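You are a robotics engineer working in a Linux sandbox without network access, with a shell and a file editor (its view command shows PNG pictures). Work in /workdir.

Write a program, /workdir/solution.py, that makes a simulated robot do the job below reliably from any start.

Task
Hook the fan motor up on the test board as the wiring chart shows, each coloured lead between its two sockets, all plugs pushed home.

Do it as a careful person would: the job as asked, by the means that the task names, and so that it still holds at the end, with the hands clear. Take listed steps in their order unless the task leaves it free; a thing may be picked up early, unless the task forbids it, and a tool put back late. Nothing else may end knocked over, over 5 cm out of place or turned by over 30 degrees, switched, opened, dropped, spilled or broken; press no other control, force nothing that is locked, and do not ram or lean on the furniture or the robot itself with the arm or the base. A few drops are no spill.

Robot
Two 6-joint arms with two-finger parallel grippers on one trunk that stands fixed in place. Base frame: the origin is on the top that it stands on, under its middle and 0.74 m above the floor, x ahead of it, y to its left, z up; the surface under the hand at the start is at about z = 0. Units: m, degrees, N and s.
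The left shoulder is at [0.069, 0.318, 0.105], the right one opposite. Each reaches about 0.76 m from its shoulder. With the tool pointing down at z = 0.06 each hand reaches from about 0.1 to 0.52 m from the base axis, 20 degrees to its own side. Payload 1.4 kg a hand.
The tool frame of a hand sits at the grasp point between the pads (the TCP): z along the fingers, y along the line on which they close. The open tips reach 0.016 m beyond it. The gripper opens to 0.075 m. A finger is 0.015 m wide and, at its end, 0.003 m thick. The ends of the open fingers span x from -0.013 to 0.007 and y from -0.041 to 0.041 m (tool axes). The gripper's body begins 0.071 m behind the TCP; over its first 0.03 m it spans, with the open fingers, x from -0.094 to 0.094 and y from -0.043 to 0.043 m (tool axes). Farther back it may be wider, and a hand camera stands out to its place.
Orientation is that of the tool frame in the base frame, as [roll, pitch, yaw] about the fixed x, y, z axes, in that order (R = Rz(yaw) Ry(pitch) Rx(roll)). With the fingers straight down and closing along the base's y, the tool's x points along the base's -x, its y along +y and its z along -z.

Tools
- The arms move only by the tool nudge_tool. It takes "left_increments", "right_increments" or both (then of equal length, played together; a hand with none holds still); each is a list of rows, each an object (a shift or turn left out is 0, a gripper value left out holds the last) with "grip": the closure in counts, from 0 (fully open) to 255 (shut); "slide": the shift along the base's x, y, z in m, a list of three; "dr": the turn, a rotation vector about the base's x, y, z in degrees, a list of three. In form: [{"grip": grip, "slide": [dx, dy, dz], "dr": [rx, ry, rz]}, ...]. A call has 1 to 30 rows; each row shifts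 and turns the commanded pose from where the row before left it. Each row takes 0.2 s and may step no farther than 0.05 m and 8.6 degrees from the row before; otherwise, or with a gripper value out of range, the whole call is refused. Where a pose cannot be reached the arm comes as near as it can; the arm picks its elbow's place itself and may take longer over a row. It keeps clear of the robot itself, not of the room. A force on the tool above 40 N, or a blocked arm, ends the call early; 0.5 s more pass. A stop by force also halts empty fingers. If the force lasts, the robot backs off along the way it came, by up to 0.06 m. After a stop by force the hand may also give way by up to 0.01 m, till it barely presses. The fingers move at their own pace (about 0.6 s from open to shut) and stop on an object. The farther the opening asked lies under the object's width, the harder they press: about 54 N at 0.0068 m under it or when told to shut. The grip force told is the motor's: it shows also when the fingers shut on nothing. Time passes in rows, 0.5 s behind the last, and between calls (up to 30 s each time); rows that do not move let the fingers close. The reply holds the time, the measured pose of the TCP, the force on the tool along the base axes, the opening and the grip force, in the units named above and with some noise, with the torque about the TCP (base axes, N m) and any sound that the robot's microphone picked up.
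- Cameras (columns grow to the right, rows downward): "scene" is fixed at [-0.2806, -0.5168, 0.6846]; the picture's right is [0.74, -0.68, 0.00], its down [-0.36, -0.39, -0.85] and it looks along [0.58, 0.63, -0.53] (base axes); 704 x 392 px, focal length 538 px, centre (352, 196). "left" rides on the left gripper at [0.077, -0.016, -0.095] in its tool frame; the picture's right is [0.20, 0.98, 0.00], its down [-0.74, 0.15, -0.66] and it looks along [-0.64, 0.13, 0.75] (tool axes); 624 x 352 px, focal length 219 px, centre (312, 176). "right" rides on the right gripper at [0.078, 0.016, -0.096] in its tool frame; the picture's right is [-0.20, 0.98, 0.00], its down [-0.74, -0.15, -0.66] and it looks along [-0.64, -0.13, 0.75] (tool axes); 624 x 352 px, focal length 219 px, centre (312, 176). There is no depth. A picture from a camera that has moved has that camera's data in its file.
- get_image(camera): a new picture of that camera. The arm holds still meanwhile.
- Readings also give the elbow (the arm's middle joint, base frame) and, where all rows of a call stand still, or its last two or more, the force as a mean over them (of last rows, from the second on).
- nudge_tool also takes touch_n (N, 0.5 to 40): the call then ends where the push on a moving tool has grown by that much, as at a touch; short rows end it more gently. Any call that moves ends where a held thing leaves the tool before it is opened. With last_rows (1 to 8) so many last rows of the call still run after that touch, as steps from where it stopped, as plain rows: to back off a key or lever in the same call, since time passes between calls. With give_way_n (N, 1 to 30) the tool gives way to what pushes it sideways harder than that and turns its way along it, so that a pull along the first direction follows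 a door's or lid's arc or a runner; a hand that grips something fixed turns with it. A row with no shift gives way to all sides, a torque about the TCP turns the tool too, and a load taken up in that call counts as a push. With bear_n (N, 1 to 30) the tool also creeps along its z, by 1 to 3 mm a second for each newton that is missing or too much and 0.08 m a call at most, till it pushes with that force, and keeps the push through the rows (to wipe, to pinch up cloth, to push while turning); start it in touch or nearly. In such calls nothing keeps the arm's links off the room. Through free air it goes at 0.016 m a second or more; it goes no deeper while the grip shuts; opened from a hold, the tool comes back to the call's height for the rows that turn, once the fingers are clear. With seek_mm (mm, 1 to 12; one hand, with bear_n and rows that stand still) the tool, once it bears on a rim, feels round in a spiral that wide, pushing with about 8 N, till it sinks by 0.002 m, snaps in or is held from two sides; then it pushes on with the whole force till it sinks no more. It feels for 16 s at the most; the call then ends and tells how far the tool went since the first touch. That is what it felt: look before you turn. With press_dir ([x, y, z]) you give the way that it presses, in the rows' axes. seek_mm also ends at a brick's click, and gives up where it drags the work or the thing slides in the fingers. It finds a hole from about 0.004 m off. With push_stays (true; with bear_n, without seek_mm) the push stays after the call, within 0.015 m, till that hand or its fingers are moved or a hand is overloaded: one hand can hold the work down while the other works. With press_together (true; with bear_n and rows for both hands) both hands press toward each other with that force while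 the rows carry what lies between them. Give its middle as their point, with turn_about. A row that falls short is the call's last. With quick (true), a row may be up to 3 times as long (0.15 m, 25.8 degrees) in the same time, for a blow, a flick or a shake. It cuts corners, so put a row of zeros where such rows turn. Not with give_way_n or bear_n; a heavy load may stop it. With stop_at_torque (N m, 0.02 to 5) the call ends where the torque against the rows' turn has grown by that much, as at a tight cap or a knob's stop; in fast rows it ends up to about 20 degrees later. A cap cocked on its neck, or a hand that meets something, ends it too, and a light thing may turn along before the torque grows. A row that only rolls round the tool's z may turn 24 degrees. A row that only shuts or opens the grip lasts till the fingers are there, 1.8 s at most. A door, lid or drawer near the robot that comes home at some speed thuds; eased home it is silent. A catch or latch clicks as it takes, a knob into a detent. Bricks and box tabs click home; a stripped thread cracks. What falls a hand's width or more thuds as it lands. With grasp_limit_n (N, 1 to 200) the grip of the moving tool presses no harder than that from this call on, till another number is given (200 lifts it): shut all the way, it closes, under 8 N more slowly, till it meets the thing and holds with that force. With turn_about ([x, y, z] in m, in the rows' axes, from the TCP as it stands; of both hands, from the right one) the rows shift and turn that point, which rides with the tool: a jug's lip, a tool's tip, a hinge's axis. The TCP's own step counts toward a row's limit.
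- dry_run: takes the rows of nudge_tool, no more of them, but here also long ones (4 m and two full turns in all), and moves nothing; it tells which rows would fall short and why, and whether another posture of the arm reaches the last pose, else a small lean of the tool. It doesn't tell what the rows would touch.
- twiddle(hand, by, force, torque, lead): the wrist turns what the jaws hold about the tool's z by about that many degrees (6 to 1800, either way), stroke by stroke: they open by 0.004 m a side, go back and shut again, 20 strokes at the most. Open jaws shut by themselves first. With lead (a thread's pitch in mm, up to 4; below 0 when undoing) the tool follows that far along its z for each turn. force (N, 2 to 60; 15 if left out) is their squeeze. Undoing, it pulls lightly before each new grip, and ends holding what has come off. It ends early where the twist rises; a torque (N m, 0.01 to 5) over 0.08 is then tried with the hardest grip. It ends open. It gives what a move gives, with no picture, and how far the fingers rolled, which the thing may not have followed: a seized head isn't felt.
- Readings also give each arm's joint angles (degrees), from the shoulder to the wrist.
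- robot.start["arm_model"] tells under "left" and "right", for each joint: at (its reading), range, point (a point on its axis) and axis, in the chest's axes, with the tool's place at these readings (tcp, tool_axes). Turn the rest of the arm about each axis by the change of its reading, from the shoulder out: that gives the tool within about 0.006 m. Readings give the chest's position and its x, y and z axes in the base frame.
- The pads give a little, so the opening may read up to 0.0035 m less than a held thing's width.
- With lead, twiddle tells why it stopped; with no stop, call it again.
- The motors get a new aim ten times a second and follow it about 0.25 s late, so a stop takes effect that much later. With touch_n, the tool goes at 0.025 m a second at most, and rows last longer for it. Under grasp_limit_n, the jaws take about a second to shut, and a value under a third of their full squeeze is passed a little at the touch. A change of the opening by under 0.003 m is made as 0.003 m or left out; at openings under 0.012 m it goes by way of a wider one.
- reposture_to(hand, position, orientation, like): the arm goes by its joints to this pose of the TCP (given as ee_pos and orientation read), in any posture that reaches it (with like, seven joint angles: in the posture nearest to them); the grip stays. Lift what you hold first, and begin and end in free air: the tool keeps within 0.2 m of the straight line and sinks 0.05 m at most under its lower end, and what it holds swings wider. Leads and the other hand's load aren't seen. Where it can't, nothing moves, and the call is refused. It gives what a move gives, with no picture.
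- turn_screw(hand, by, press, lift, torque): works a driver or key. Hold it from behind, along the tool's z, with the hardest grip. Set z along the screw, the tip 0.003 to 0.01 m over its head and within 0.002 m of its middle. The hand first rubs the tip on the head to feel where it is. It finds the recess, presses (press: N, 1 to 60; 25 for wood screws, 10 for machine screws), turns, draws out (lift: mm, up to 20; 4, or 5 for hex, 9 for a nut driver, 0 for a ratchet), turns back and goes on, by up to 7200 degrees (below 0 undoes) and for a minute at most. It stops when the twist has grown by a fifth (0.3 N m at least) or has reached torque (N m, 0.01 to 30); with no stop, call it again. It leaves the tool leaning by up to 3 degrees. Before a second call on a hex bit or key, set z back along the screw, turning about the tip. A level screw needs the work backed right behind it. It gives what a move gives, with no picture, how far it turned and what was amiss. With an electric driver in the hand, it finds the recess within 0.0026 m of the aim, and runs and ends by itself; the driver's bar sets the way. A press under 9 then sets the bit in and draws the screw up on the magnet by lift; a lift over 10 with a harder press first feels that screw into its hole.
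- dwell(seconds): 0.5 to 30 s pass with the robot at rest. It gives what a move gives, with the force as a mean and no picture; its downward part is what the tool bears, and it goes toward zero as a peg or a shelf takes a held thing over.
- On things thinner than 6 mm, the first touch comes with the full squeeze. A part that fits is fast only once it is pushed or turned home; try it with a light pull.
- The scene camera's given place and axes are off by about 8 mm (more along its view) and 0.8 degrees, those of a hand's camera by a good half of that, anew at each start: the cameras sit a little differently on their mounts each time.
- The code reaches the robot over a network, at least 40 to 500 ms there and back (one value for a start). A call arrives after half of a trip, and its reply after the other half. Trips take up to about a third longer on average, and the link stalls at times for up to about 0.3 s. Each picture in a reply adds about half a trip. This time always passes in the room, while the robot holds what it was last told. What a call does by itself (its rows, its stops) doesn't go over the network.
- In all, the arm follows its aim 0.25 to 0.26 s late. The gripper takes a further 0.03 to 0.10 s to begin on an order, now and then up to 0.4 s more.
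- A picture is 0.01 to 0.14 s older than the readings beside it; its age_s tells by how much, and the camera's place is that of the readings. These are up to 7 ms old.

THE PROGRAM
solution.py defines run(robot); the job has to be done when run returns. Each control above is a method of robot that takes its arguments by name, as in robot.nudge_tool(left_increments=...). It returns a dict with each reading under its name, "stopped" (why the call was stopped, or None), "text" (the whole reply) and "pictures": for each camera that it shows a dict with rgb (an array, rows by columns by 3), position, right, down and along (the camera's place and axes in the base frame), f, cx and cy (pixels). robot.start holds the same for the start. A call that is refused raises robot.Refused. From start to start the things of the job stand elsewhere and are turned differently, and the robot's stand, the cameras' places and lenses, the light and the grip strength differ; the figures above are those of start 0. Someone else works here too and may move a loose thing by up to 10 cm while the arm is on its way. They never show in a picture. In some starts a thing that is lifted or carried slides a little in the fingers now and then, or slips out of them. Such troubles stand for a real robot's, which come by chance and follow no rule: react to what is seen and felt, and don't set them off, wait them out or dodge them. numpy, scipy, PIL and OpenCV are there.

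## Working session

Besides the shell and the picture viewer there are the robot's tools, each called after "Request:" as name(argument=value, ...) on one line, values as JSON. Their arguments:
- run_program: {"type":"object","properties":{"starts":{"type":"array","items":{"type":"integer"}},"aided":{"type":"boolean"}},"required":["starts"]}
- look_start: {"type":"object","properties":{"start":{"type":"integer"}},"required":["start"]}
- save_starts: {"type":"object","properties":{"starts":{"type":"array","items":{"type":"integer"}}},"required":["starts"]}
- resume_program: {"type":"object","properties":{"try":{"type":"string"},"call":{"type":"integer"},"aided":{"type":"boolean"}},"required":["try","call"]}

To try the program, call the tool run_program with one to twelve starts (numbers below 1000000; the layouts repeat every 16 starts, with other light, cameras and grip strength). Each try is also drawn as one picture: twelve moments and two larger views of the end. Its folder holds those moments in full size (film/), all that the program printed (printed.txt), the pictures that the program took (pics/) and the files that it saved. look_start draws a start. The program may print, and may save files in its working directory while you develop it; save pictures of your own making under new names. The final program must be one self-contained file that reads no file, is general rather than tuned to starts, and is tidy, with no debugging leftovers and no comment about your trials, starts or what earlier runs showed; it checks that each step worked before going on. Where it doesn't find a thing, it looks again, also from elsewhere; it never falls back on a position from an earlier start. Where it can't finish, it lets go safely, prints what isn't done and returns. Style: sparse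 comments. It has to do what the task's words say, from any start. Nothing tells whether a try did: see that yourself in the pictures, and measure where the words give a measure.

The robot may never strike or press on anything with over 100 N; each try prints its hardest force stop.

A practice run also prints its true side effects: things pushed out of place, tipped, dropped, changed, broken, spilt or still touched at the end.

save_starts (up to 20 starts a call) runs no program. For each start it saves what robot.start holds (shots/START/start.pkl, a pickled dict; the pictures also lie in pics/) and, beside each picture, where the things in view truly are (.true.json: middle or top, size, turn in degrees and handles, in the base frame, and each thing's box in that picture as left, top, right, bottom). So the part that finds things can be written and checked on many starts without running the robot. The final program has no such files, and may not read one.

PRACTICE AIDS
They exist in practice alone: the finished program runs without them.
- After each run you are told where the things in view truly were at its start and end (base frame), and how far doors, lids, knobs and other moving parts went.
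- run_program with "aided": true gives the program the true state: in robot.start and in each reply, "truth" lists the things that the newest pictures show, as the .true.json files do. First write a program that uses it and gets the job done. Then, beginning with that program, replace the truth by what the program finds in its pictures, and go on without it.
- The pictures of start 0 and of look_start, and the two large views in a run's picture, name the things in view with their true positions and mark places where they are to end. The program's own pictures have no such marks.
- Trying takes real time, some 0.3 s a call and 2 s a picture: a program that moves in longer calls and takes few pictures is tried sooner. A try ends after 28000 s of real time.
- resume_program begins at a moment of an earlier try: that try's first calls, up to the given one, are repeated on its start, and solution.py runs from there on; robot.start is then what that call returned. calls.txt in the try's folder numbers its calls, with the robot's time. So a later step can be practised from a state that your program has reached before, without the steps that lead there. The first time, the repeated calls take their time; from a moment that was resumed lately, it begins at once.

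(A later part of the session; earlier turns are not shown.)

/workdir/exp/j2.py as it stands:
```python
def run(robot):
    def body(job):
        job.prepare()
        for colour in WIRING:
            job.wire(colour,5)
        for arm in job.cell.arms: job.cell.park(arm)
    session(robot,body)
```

```bash
cd /workdir
cat > tmp/ev.py <<'E'
import sys,glob,pickle,numpy as np
for d in sorted(glob.glob(f'/workdir/runs/{sys.argv[1]}*')):
    E=pickle.load(open(d+'/events.pkl','rb')); print('##',d.split('/')[-1]); line=''; bad=False; col=None
    def flush():
        if line and (bad or len(sys.argv)>2): print(line)
    for e in E:
        k=e['kind']
        if k=='connect': flush(); line=f"{e['call']} {e['colour'][:3]}"; bad=False; n=0
        elif k=='take': line+=' '+e['plug'].replace('yaw ','y').replace('pitch ','p').replace('  ',' ').replace('  ',' ').replace('[ ','[')
        elif k=='fetched': line+=f" {e['side'][0]}{np.degrees(e['angle']):.0f}>{e['name']}"
        elif k=='gauge': line+=f" g{np.degrees(e['angle']):.0f}"
        elif k=='land': n+=1
        elif k=='entered': line+=f" L{n-1}{'' if e['ok'] else 'x'}"; bad|=n>4; n=0
        elif k=='seated': line+=' OK' if e['snap'] else ' ok-nosnap'; bad|=not e['snap']
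        elif k=='put_down': line+=' put'
        elif k=='setback': line+=f" !{e['call']} {e['why'].replace('the ','')[:60]}"; bad=True
        elif k=='note': line+=' '+e['text']
    flush()
E
python3 tmp/ev.py 023 all
```

```text
## 023_start0
34 bla [150 305 6] y-100 p0 s0.46 l93>RUN g15 L2 OK
65 bla [103 212 6] y114 p0 s0.56 l93>A g25 L1 OK
95 red [-65 267 6] y-55 p0 s0.86 l57>3 g22 L3 OK
125 red !143 red plug does not lie still
143 red [-28 194 18] y121 p-2 s0.46 l-69>HI g-2 g4 g3 L2 OK
183 blu [-96 -214 6] y94 p0 s0.76 l75>COM g17 L1 OK
206 blu !241 no loose blue plug in sight
241 blu !279 no loose blue plug in sight
279 blu !317 no loose blue plug in sight
317 blu !353 no loose blue plug in sight
353 whi [208 259 6] y-77 p0 s0.86 l69>LOW g24 L2 OK
380 whi !383 no way to take white plug
383 whi !386 no way to take white plug
386 whi !389 no way to take white plug
389 whi [257 224 7] y41 p-2 s0.87 l-51>1 g2 g10 L1 OK
420 yel [162 -305 7] y127 p-0 s0.89 r-81>None put
430 yel [-104 -68 8] y80 p-2 s0.78 l57>2 g18 L2 ok-nosnap
468 yel [115 -222 7] y-95 p-0 s0.86 l75>MID g19 L7x g1 g42 L1 OK
530 bro [55 309 6] y-78 p0 s0.70 l75>L g30 g20 L2 OK
564 bro [25 207 15] y151 p-1 s0.68 !574 fingers did not shut on a plug
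574 bro [21 207 10] y160 p1 s0.68 !584 fingers did not shut on a plug
584 bro !609 brown plug is not where it was
609 bro !632 brown plug is not where it was
632 pur [-51 -268 6] y86 p0 s0.81 l87>B g29 g14 L7x g36 L1 OK
684 pur [3 -231 7] y-133 p-0 s0.83 l93>AUX g34 g23 L2 OK
## 023_start1
34 bla [113 259 6] y-104 p0 s0.46 l69>RUN g18 L1 OK
70 bla [128 210 14] y109 p-1 s0.65 l75>A g26 L1 OK
95 red [-29 257 7] y-62 p0 s0.89 l57>3 g17 L1 OK
120 red [141 152 20] y69 p-3 s0.75 l81>HI g-18 g44 g27 L4 OK !179 left arm stopped: out of reach
179 blu [-15 -272 6] y98 p2 s0.70 l93>COM g15 L7x g29 g-25 L1 ok-nosnap
238 blu !267 blue plug is not where it was
267 blu !274 blue plug is not where it was
274 blu !279 no way to take blue plug
279 blu !295 blue plug is not where it was
295 whi [231 267 7] y-93 p0 s0.90 l87>LOW g22 L6 OK
329 whi !337 white plug is not where it was
337 whi !343 white plug is not where it was
343 whi !352 white plug is not where it was
352 whi !358 white plug is not where it was
358 yel [139 -287 7] y129 p-0 s0.80 r63>None put
368 yel [157 -231 7] y27 p-1 s0.83 l57>MID g-24 g20 L1 ok-nosnap
407 yel [-47 -219 7] y-149 p-0 s0.61 l-51>2 g44 g-4 g42 L7x g-2 L1 ok-nosnap
480 bro [61 247 6] y-96 p1 s0.76 l57>L g-25 g26 L1 ok-nosnap
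515 bro [20 230 6] y110 p0 s0.65 l93>IN g23 L1 OK
543 pur [86 -310 7] y104 p0 s0.90 r57>B g13 L1 OK
566 pur [45 -264 7] y-105 p0 s0.87 r81>AUX g35 g29 g27 L1 OK
## 023_start11
35 bla [104 245 6] y-81 p-0 s0.61 l57>A g30 g25 L1 OK
69 bla [112 170 19] y66 p0 s0.75 l81>RUN g28 g28 g27 L2 OK
119 red [-115 161 6] y-105 p-0 s0.84 l57>3 g28 g26 L1 OK
149 red !185 no loose red plug in sight
185 red !221 no loose red plug in sight
221 red !257 no loose red plug in sight
257 red !293 no loose red plug in sight
293 blu [-124 -246 6] y121 p0 s0.85 r63>None put
304 blu [-167 -105 6] y164 p0 s0.79 l69>N g29 g26 L1 OK
338 blu [123 -14 54] y-79 p2 s0.82 l-51>COM g48 g-11 g45 L7x !401 blue plug did not get into socket COM put
405 blu [-104 93 6] y108 p0 s0.79 l81>COM g35 g31 g30 L2 OK
446 whi [182 260 7] y-74 p-0 s0.87 l57>LOW g26 L2 OK
473 whi [228 166 19] y89 p1 s0.81 l93>1 g30 g25 L1 OK
505 yel [198 -304 7] y104 p1 s0.85 r75>2 g29 g26 L2 OK
542 yel [185 -214 7] y-54 p-2 s0.71 r-75>None put
558 yel [-53 -277 8] y-121 p-7 s0.76 l-63>MID g-5 g-1 g1 L2 OK
601 bro [76 278 6] y-87 p-0 s0.74 l57>L g12 L2 OK
625 bro [13 226 7] y108 p-1 s0.79 l93>IN g29 g29 g29 L6 OK
673 pur [20 -288 7] y55 p-0 s0.84 r51>B g11 L2 OK
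700 pur [70 -249 7] y-72 p0 s0.86 r87>AUX g33 g23 L2 OK
## 023_start3
35 bla [116 285 6] y-109 p0 s0.51 l63>None put
53 bla [177 243 10] y-12 p-16 s0.61 !67 fingers did not shut on a plug
67 bla [171 249 7] y-15 p-0 s0.63 r57>RUN g16 L1 OK
98 bla [106 214 7] y104 p-1 s0.58 r-69>A g48 g-18 g49 L7x g50 L7x !173 black plug did not get into socket A put
177 bla [-59 -87 7] y97 p-1 s0.52 !190 right arm stopped: stopped in row 1 (right hand): force on t
190 red [-116 221 6] y-113 p1 s0.82 r81>3 g28 g24 L1 OK
221 red [-11 216 7] y145 p-1 s0.84 r-51>HI g2 g14 L1 OK
255 blu [-78 -280 6] y83 p0 s0.62 r57>COM g14 L2 OK
281 blu [158 -130 19] y-111 p-0 s0.80 !323 fingers did not shut on a plug
323 blu [158 -130 19] y-112 p-0 s0.81 !333 fingers did not shut on a plug
333 blu !361 blue plug is not where it was
361 blu !383 blue plug is not where it was
383 whi [267 292 7] y8 p0 s0.79 r-51>LOW g-1 g16 L2 OK
416 whi !451 no loose white plug in sight
451 whi !489 white plug is not where it was
489 whi [69 147 19] y47 p-1 s0.87 r-63>1 g-1 g0 g1 L7x g2 L1 OK
562 yel [134 -293 7] y84 p-0 s0.83 r69>MID g11 L2 OK
588 yel !624 no loose yellow plug in sight
624 yel !657 no loose yellow plug in sight
657 yel !692 no loose yellow plug in sight
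692 yel !727 no loose yellow plug in sight
727 bro [29 246 6] y-90 p0 s0.64 l51>L g26 L1 OK
751 bro [66 213 8] y105 p-0 s0.73 r75>IN g21 L1 OK
778 pur [4 -265 7] y80 p-0 s0.82 r57>B g15 L7 OK
817 pur [69 -215 7] y-106 p-1 s0.82 r87>AUX !830 right arm stopped: stopped in row 2 (right hand): force on t put
834 pur [23 -211 6] y-166 p1 s0.86 !843 right arm stopped: stopped in row 1 (right hand): force on t
843 pur [20 -205 10] y-173 p-0 s0.86 !852 fingers did not shut on a plug
852 pur [17 -204 12] y-174 p0 s0.85 !862 fingers did not shut on a plug
## 023_start4
35 bla [103 302 6] y-107 p-0 s0.54 l63>None put
54 bla [-163 34 6] y-131 p0 s0.48 r63>A g31 g29 g30 L1 OK
95 bla [-72 146 7] y121 p-1 s0.50 r-69>RUN g48 g-8 g5 L1 OK
137 red !153 red plug does not lie still
153 red !170 red plug does not lie still
170 red !186 red plug does not lie still
186 red !202 red plug does not lie still
202 red !218 red plug does not lie still
218 blu [-6 -274 6] y99 p0 s0.73 r57>COM g9 !230 socket COM is out of reach put
235 blu [24 -210 18] y-90 p-1 s0.80 r93>COM g2 g36 g26 L1 OK
280 blu [-63 -1 7] y-79 p-0 s0.87 !292 fingers did not shut on a plug
292 blu [-66 0 6] y-93 p1 s0.82 !301 right arm stopped: stopped in row 1 (right hand): force on t
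301 blu [-62 1 6] y-89 p1 s0.84 !311 fingers did not shut on a plug
311 whi [252 264 6] y-86 p-0 s0.83 l57>1 g24 L7x g24 L2 ok-nosnap
367 whi [202 213 7] y43 p-2 s0.87 l-69>None put
383 whi [172 265 8] y51 p-1 s0.86 r-51>LOW g-2 g2 g36 L6 ok-nosnap
437 yel [164 -261 7] y105 p1 s0.83 r69>MID g30 g22 L7x g12 L5 OK
498 yel !535 yellow plug is not where it was
535 yel !567 no loose yellow plug in sight
567 yel !587 no way to take yellow plug
587 yel !611 no loose yellow plug in sight
611 bro [21 269 6] y-101 p-0 s0.78 l57>L g21 L1 OK
634 bro [60 214 13] y97 p-3 s0.67 l93>IN g18 L2 OK
664 pur [40 -296 6] y92 p0 s0.83 r57>B g9 L2 OK
690 pur [72 -231 7] y-75 p-0 s0.84 r93>AUX g33 g29 g26 L1 OK
## 023_start8
34 bla [143 295 6] y-95 p-0 s0.64 l57>A g12 L7x g25 L1 OK
86 bla !111 black plug is not where it was
111 bla !127 black plug is not where it was
127 bla !132 black plug is not where it was
132 bla !155 black plug is not where it was
155 red [-108 148 6] y-102 p0 s0.81 l57>3 g24 L1 OK
182 red [-48 200 19] y132 p-1 s0.78 l87>HI g33 g23 L1 OK
217 blu [-84 -242 7] y85 p-1 s0.80 r-63>None put
227 blu [-136 -203 7] y-95 p-3 s0.84 l-45>N g-1 g3 g3 L1 OK
266 blu [-60 122 10] y-94 p-15 s0.70 !287 fingers did not shut on a plug
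287 blu [-66 103 6] y-110 p-2 s0.74 !297 fingers did not shut on a plug
297 blu [-66 98 6] y-104 p-1 s0.76 l-51>COM !311 left arm stopped: stopped in row 11 (left hand): held thing 
314 whi [198 245 7] y-85 p-0 s0.87 l57>LOW g16 L2 OK
340 whi !346 no way to take white plug
346 whi !352 no way to take white plug
352 whi !364 no way to take white plug
364 whi !379 no way to take white plug
379 yel [213 -260 7] y61 p-1 s0.94 r-51>2 g-2 g2 g5 L1 OK
413 yel [22 -227 9] y-52 p-7 s0.78 r87>MID g-22 g42 g-25 !454 socket MID is out of reach put
458 yel [25 -225 7] y-153 p-0 s0.90 r75>MID g33 g26 L1 ok-nosnap
495 bro [18 264 6] y-94 p-0 s0.69 l57>L g7 L2 OK
521 bro [54 213 12] y86 p-3 s0.67 l93>IN g31 g25 L1 OK
557 pur [34 -323 7] y122 p0 s0.87 r57>B g15 L4 OK
589 pur [56 -263 7] y-97 p0 s0.88 r81>AUX g31 g25 L1 OK
```

```bash
cd /workdir && ls && wc -l src/*.py exp/j2.py
```

```text
__pycache__
dev.py
exp
lst.py
mg.py
mk.sh
mont.py
old
pics
runs
sh.py
shots
sim.py
solution.py
src
start0
tmp
  137 src/arm.py
   45 src/base0.py
  232 src/cell.py
   95 src/devtools.py
   53 src/expbase.py
   55 src/find.py
  165 src/job.py
  107 src/kin.py
  227 src/moves.py
  170 src/plugs.py
  143 src/see.py
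    7 exp/j2.py
 1436 total
```

```bash
cd /workdir && cat src/kin.py src/see.py src/arm.py
```

```text
import math
import numpy as np
import cv2
from scipy.optimize import least_squares
from scipy.spatial.transform import Rotation

UP = np.array([0.0, 0.0, 1.0])


def norm(v):
    return np.linalg.norm(v, axis=-1)


def unit(v):
    return v / (norm(v)[..., None] + 1e-12)


def vector(*parts):
    return np.stack(np.broadcast_arrays(*parts), -1).astype(float)


def level(angle):
    return vector(np.cos(angle), np.sin(angle), 0)


def bearing(v):
    return np.arctan2(v[..., 1], v[..., 0])


def wrap(a):
    return (a + math.pi) % (2 * math.pi) - math.pi


def rot(vec):
    return Rotation.from_rotvec(vec).as_matrix()


def rotvec(R):
    return Rotation.from_matrix(R).as_rotvec()


def tool_axes(heading, lean, tilt=0.0):
    """Tool frame whose camera looks toward `heading`; a lean lowers the camera, a tilt lowers one finger."""
    return Rotation.from_euler("ZXY", vector(heading, tilt, -lean)).as_matrix() * [-1, 1, -1]


class Chain:
    """Kinematics of one arm, from the robot's own arm model. Poses and joint vectors may come in stacks."""

    def __init__(self, model, chest):
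        self.used = [i for i, axis in enumerate(model["axis"]) if np.linalg.norm(axis) > 0.5]
        self.axis = unit(np.array(model["axis"])[self.used])
        self.point = np.array([model["point"][i] for i in self.used]) + chest
        self.at = np.radians([model["at"][i] for i in self.used])
        self.lo, self.hi = np.radians([model["range"][i] for i in self.used]).T
        self.tcp = np.array(model["tcp"]) + chest
        self.axes = Rotation.from_matrix(np.array(model["tool_axes"]).T).as_matrix()
        self.base = self.point[0] * [1, 1, 0]
        z = self.axes[:, 2]
        along = np.linalg.lstsq(np.c_[z, -self.axis[4]], self.point[4] - self.point[5], rcond=None)[0][0]
        wrist = self.point[5] + along * z
        self.wrist = (wrist - self.tcp) @ self.axes
        self.shoulder = norm((self.point[1] - self.base)[:2]), self.point[1][2]
        self.links = norm(np.diff([*self.point[1:4], wrist], axis=0))
        self.zero = self._angles(self.tcp, self.axes)
        self.sign = np.sign(wrap(self._angles(*self.forward(self.at + 0.01 * np.eye(6))) - self.zero).diagonal())

    def frames(self, q):
        """Tool pose, and a point on each joint's axis with that axis."""
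        angle = (q - self.at)[..., None, None]
        cross = np.cross(np.eye(3), self.axis[:, None])
        steps = np.eye(3) + np.sin(angle) * cross + (1 - np.cos(angle)) * (cross @ cross)
        R, p = np.eye(3), np.broadcast_to(self.point[0], (*steps.shape[:-3], 3))
        points, axes = [], []
        for i, link in enumerate(np.diff(self.point, axis=0, append=[self.tcp])):
            R = R @ steps[..., i, :, :]
            points.append(p)
            axes.append(R @ self.axis[i])
            p = p + R @ link
        return p, R @ self.axes, np.stack(points, -2), np.stack(axes, -2)

    def forward(self, q):
        return self.frames(q)[:2]

    def _angles(self, p, R):
        w = p + R @ self.wrist - self.base
        turn, z = bearing(w), R[..., 2]
        pitch = np.arctan2((z * level(turn)).sum(-1), -z[..., 2])
        swing = np.arcsin(np.clip((z * level(turn + math.pi / 2)).sum(-1), -1, 1))
        a, b, c = self.links
        r = norm(w[..., :2]) - c * np.sin(pitch) - self.shoulder[0]
        h = w[..., 2] + c * np.cos(pitch) - self.shoulder[1]
        d = np.hypot(r, h)
        d = np.where((d > abs(a - b) + 1e-3) & (d < a + b - 1e-4), d, np.nan)
        upper = np.arctan2(h, r) + np.arccos((a * a + d * d - b * b) / (2 * a * d))
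        elbow = np.arccos((a * a + b * b - d * d) / (2 * a * b))
        hinge = np.cos(pitch)[..., None] * level(turn) + np.sin(pitch)[..., None] * UP
        roll = np.arctan2((R[..., 1] * hinge).sum(-1), -(R[..., 0] * hinge).sum(-1))
        return vector(turn, upper, elbow, pitch - upper - elbow, swing, roll)

    def inverse(self, p, R):
        middle = (self.lo + self.hi) / 2
        return middle + wrap(self.at + self.sign * (self._angles(p, R) - self.zero) - middle)

    def slack(self, q):
        """Distance to the nearest joint limit, in radians; negative where out of reach."""
        return np.nan_to_num(np.minimum(q - self.lo, self.hi - q).min(-1), nan=-1.0)


DECK = 0.046
SOCKETS = {name: np.array([0.0, y, DECK]) for name, y in
           zip("N L IN 1 2 3 A B".split(), (0.154, 0.118, 0.054, 0.018, -0.018, -0.054, -0.118, -0.154))}
SOCKETS.update({name: np.array([0.118, 0.084 - 0.036 * i, DECK])
                for i, name in enumerate("COM LOW MID HI RUN AUX".split())})
SOCKET_XYZ = np.array(list(SOCKETS.values()))
SOCKET_TINT = np.array([-0.15] * 2 + [0.0] * 4 + [-0.9] * 2 + [0.33] * 6)


def blur(image, sigma):
    return cv2.GaussianBlur(image, (0, 0), sigma)


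class View:
    """A picture with the best known pose of its camera."""

    def __init__(self, picture, position=None, axes=None):
        self.rgb = picture["rgb"]
        self.f, self.centre = picture["f"], np.array([picture["cx"], picture["cy"]])
        given = Rotation.from_matrix(np.c_[picture["right"], picture["down"], picture["along"]]).as_matrix()
        self.position = np.array(picture["position"], float) if position is None else position
        self.axes = given if axes is None else axes
        self.log = np.log(self.rgb.astype(np.float32) + 8)

    def project(self, points, position=None, axes=None):
        d = (points - (self.position if position is None else position)) @ (self.axes if axes is None else axes)
        return self.centre + self.f * d[..., :2] / np.maximum(d[..., 2:], 1e-3)

    def ray(self, uv):
        uv = np.asarray(uv, float)
        return np.concatenate([(uv - self.centre) / self.f, np.ones_like(uv[..., :1])], -1) @ self.axes.T

    def on_plane(self, uv, z):
        d = self.ray(uv)
        return self.position + d * (z - self.position[2]) / d[..., 2:]

    def shows(self, points, margin=2):
        uv = self.project(points)
        return ((uv > margin) & (uv < np.array(self.rgb.shape[1::-1]) - margin)).all(-1)

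    def sample(self, image, points):
        uv = np.clip(self.project(points) - 0.5, -1e3, 1e4).astype(np.float32)
        return cv2.remap(image, uv[..., 0], uv[..., 1], cv2.INTER_LINEAR, borderMode=cv2.BORDER_REPLICATE)


def plane_grid(x0, x1, y0, y1, z, step):
    return np.stack(np.broadcast_arrays(np.arange(x0, x1, step)[:, None], np.arange(y0, y1, step)[None], z), -1)


def ring(inner, outer, angle=0.0, spread=4.0):
    y, x = np.mgrid[-13:14, -13:14]
    r = np.hypot(x, y)
    k = np.clip(r - inner + 0.5, 0, 1) * np.clip(outer - r + 0.5, 0, 1) * (abs(wrap(np.arctan2(y, x) - angle)) < spread)
    return (k / k.sum()).astype(np.float32)


DISC_SECTORS = [ring(9.8, 11.8, a, 0.5) - ring(4.5, 6.8, a, 0.6) for a in np.arange(8) * math.pi / 4]


def disc_maps(view, grid):
    """On a millimetre grid: how much each spot looks like a socket's dark disc, and the tint round it."""
    flat = view.sample(view.log, grid)
    grey = flat.mean(2)
    sectors = np.sort([cv2.filter2D(grey, -1, k) for k in DISC_SECTORS], 0)
    seen = cv2.erode(view.shows(grid).astype(np.uint8), np.ones((21, 21), np.uint8))
    tint = cv2.filter2D(flat[..., 2] - flat[..., 0], -1, ring(9.8, 11.8))
    return np.minimum(1.5 * sectors[0], sectors[2]) * seen, tint


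def find_board(view):
    """The number of sockets that agree, and x, y and yaw of the middle of the near row."""
    grid = plane_grid(0.1, 0.65, -0.6, 0.6, DECK, 0.001)
    score, tint = disc_maps(view, grid)
    layers = {t: cv2.dilate(np.clip(score / 0.3, 0, 1) * (abs(tint - t) < 0.35), np.ones((7, 7), np.uint8))
              for t in set(SOCKET_TINT)}
    best = (0.0, None)
    for yaw in np.radians([0, -2, 2, -4, 4, -7, 7, -10, 10]):
        cells = np.round(SOCKET_XYZ @ rot([0, 0, yaw]).T * 1000).astype(int)
        votes = sum(np.roll(layers[t], (-i, -j), (0, 1)) for (i, j, _), t in zip(cells, SOCKET_TINT))
        votes = blur(votes, 1.5)
        top = np.unravel_index(votes.argmax(), votes.shape)
        if votes[top] > best[0] + 0.5:
            best = (float(votes[top]), np.r_[grid[top][:2], yaw])
    return best


def find_discs(view, sockets, reach):
    """Rows of pixel position and tint, for the dark discs within reach of these sockets."""
    (x0, y0, _), (x1, y1, _) = sockets.min(0) - reach - 0.015, sockets.max(0) + reach + 0.015
    grid = plane_grid(x0, x1, y0, y1, sockets[0, 2], 0.001)
    score, tint = disc_maps(view, grid)
    turn = np.arange(24) * math.pi / 12
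    spokes, radii = np.c_[np.cos(turn), np.sin(turn), 0 * turn], np.arange(0.0052, 0.0115, 0.0003)
    basis = np.c_[np.ones(24), spokes[:, :2], np.cos(2 * turn), np.sin(2 * turn)]
    grey, found = np.exp(view.log.mean(2)), []
    for i, j in np.argwhere((score == cv2.dilate(score, np.ones((15, 15), np.uint8))) & (score > 0.2)):
        spot = grid[i, j].copy()
        for _ in range(2):
            edge = np.maximum(np.diff(view.sample(grey, spot + spokes[:, None] * radii[:, None])), 0) ** 3 + 1e-9
            rim = edge @ (radii[1:] - 0.00015) / edge.sum(1)
            fit = np.linalg.lstsq(basis, rim, rcond=None)[0]
            spot[:2] += fit[1:3]
        if np.std(rim - basis @ fit) < 0.0004:
            found.append([*view.project(spot), tint[i, j]])
    return np.array(found).reshape(-1, 3)


def match_sockets(view, sockets, shift, turn):
    """Which sockets the picture shows, and where; the camera may be off by this shift and turn."""
    reach = min(0.06, 3 * shift + 0.6 * turn)
    discs = find_discs(view, sockets, reach)
    if not len(discs):
        return np.zeros(0, int), np.zeros((0, 2))
    sigma = np.array([shift] * 3 + [turn] * 3)
    barred = 1e3 * ((abs(discs[:, 2:] - SOCKET_TINT) > 0.35) | ((sockets - view.position) @ view.axes[:, 2] < 0.02))
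    apart = np.linalg.norm(view.on_plane(discs[:, :2], sockets[0, 2])[:, None] - sockets, axis=2)

    def predict(x):
        return view.project(sockets, view.position + x[:3], rot(x[3:]) @ view.axes)

    best = (0.0, [])
    for seed in np.argwhere((apart < reach) & (barred == 0)):
        pairs, x = [tuple(seed)], np.zeros(6)
        if pairs[0] in best[1]:
            continue
        for _ in range(5):
            uv = predict(x)
            J = np.stack([(predict(x + 1e-5 * e) - uv) / 1e-5 for e in np.eye(6)], -1)
            d, s = np.array(pairs).T
            A, r = J[s].reshape(-1, 6) / 0.6, (discs[d, :2] - uv[s]).ravel() / 0.6
            cov = np.linalg.inv(A.T @ A + np.diag(sigma ** -2.0))
            x = x + cov @ (A.T @ r - x / sigma ** 2)
            miss = discs[:, None, :2] - predict(x)
            weight = np.linalg.inv(J @ cov @ J.transpose(0, 2, 1) + np.eye(2))
            m = np.einsum("dsi,sij,dsj->ds", miss, weight, miss) + barred
            pairs = [(i, j) for i, j in enumerate(m.argmin(1)) if m[i, j] < 10 and m[:, j].argmin() == i] or pairs
        score = sum(8 - m[i, j] / 2 for i, j in pairs) - ((x / sigma) ** 2).sum() / 2
        if score > best[0]:
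            best = (score, pairs)
    d, s = np.array(best[1], int).reshape(-1, 2).T
    return s, discs[d, :2]


# Calibration terms of an arm: joint offsets, camera shift and turn on its mount, sag, play, shift and tilt of its base.
ERROR_SIGMA = np.array([0.015] * 3 + [0.045] * 3 + [0.006] * 3 + [0.008] * 3 + [0.001, 0.002, 0.006, 0.006]
                       + [0.003] * 3 + [0.005] * 3 + [0.012] * 2)
JOINT_LAG = np.radians([0.19, 0.55, 0.55, 0.38, 0.29, 0.3])
JOINT_STIFFNESS = np.array([80, 80, 80, 11, 11, 11])
JOINT_STEP = np.radians([5, 5, 5, 7, 7, 8])
OPEN = 0.075


class Setback(Exception):
    """A step did not work; the job may try again."""


class Arm:
    """One arm: turns readings into true poses, and true targets into rows for the robot."""

    def __init__(self, robot, side):
        self.robot, self.side = robot, side
        self.chain = Chain(robot.start["arm_model"][side], np.array(robot.start["chest position"]))
        self.error, self.sightings, self.tip_pixels = np.zeros(len(ERROR_SIGMA)), [], None
        self.play, self.way, self.trim = 0.0, np.zeros(6), np.zeros(6)
        self.held = self.tether = None
        self.note(robot.start)
        self.aim, self.want = self.read, self.q
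        self.lens = View(robot.start["pictures"][side])
        p, R = self.read
        self.mount = (self.lens.position - p) @ R, R.T @ self.lens.axes

    def note(self, reply):
        self.read = (np.array(reply[self.side + "_ee_pos"]),
                     Rotation.from_euler("xyz", reply[self.side + "_orientation"], degrees=True).as_matrix())
        self.q = self.chain.inverse(*self.read)
        if np.isnan(self.q).any():
            self.q = np.radians(reply[self.side + "_joint angles"])[self.chain.used]
        self.opening = reply[self.side + "_opening"]
        self.force = np.array(reply[self.side + "_ft_force"])

    def loads(self, q):
        """Rough torques of gravity on the middle joints, their signs at the wrist, and the side of the play."""
        p, R, points, axes = self.chain.frames(q)
        lever = 10 * ((p + R @ [-0.04, 0, -0.1])[..., None, :] - points[..., 1:5, :])
        lever[..., :2, :] += 4 * (points[..., 3:4, :] - points[..., 1:3, :])
        lever[..., 0, :] += 8 * (points[..., 2, :] - points[..., 1, :])
        torque = (np.cross(UP, lever) * axes[..., 1:5, :]).sum(-1)
        return np.concatenate([torque, np.tanh(torque[..., 2:] / 0.1), np.full_like(torque[..., :1], self.play)], -1)

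    @staticmethod
    def offsets(error, loads):
        return error[:6] + (error[12:19] * loads) @ np.eye(6)[[1, 2, 3, 4, 3, 4, 0]]

    def frames(self, q, loads=None, error=None):
        """True pose of the tool and places of the joints at these joint readings."""
        error = self.error if error is None else error
        p, R, points, _ = self.chain.frames(q + self.offsets(error, self.loads(q) if loads is None else loads))
        tilt, base = rot([*error[22:], 0]), self.chain.base + error[19:22]
        return (p - self.chain.base) @ tilt.T + base, tilt @ R, (points - self.chain.base) @ tilt.T + base

    def pose(self, q=None, loads=None, error=None):
        return self.frames(self.q if q is None else q, loads, error)[:2]

    def joints(self, p, R):
        tilt, base = rot([*self.error[22:], 0]), self.chain.base + self.error[19:22]
        q = self.chain.inverse((p - base) @ tilt + self.chain.base, tilt.T @ R)
        return q - self.offsets(self.error, self.loads(q - self.error[:6]))

    def camera(self, p, R, error=None):
        error = self.error if error is None else error
        return p + R @ (self.mount[0] + error[6:9]), R @ rot(error[9:12]) @ self.mount[1]

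    def look(self):
        """A new picture, placed by the calibration."""
        view = View(self.robot.get_image(camera=self.side)["pictures"][self.side])
        R = view.axes @ self.mount[1].T
        q = self.chain.inverse(view.position - R @ self.mount[0], R)
        self.q = self.q if np.isnan(q).any() else q
        view.q, view.loads, view.tool, view.opening = self.q, self.loads(self.q), self.pose(), self.opening
        view.position, view.axes = self.camera(*view.tool)
        return view

    def run(self, path, grip=None, hold=0, free=True, lead=True, **options):
        """Plays joint vectors, a row each, ahead of the joints' friction; in free air it also learns their offsets."""
        rows = []
        for q in path:
            step = q - self.want
            self.way = np.clip(self.way + step / 0.002, -1, 1) if lead else self.way
            self.play = float(np.clip(self.play + step[0] / 0.006, -1, 1))
            command = np.clip(q + self.trim + self.way * JOINT_LAG, self.chain.lo + 0.004, self.chain.hi - 0.004)
            p, R = self.chain.forward(command)
            shift, turn = p - self.aim[0], rotvec(R @ self.aim[1].T)
            n = math.ceil(max(norm(shift) / 0.049, norm(turn) / 0.148, 1e-3))
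            rows += [{"slide": (shift / n).tolist(), "dr": np.degrees(turn / n).tolist()} for _ in range(n)]
            self.aim, self.want = (p, R), q
        rows += [{"slide": [0.0, 0.0, 0.0]} for _ in range(hold)]
        if grip is not None:
            rows = [dict(row, grip=int(np.clip(round(255 * (1 - grip / OPEN)), 0, 255))) for row in rows]
        self.heard = ""
        for i in range(0, len(rows), 30):
            reply = self.robot.nudge_tool(**{self.side + "_increments": rows[i:i + 30]}, **options)
            self.note(reply)
            self.heard += "".join(line for line in reply["text"].splitlines() if line.startswith("heard"))
            if reply["stopped"] or "out of reach" in reply["text"]:
                self.aim, self.want, self.trim, self.way = self.read, self.q, np.zeros(6), np.zeros(6)
                raise Setback(f"the {self.side} arm stopped: {reply['stopped'] or 'out of reach'}")
        if free and len(path):
            self.trim += 0.6 * np.clip(self.want - self.q, -0.012, 0.012)

    def line(self, p, R, step=0.025, start=None):
        """Joint vectors along the straight way to this pose."""
        p0, R0 = self.pose(self.want if start is None else start)
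        turn = rotvec(R @ R0.T)
        n = math.ceil(max(norm(p - p0) / step, norm(turn) / 0.13, 1e-3))
        t = np.arange(1, n + 1)[:, None] / n
        path = self.joints(p0 + t * (p - p0), rot(t * turn) @ R0)
        if self.chain.slack(path).min() < 0.005:
            raise Setback(f"the {self.side} arm cannot go straight there")
        return list(path)

    @staticmethod
    def run_up(path):
        """Backs every joint off first, so that friction acts the same way all along the path."""
        return [path[0], path[0] - np.where(path[-1] - path[0] < -0.002, -0.012, 0.012), *path]

    def press(self, q, point, force):
        """The joint aims that make the soft arm, at q, push with this force at a point of the tool's frame."""
        p, R, points, axes = self.chain.frames(q)
        return q + (np.cross((p + R @ point)[..., None, :] - points, force) * axes).sum(-1) / JOINT_STIFFNESS

    def where(self, point):
        p, R = self.pose()
        return p + R @ point


def sweep(q0, q1):
    n = math.ceil(max((abs(q1 - q0) / JOINT_STEP).max(), 1e-3))
    return [q0 + (q1 - q0) * k / n for k in range(1, n + 1)]
```

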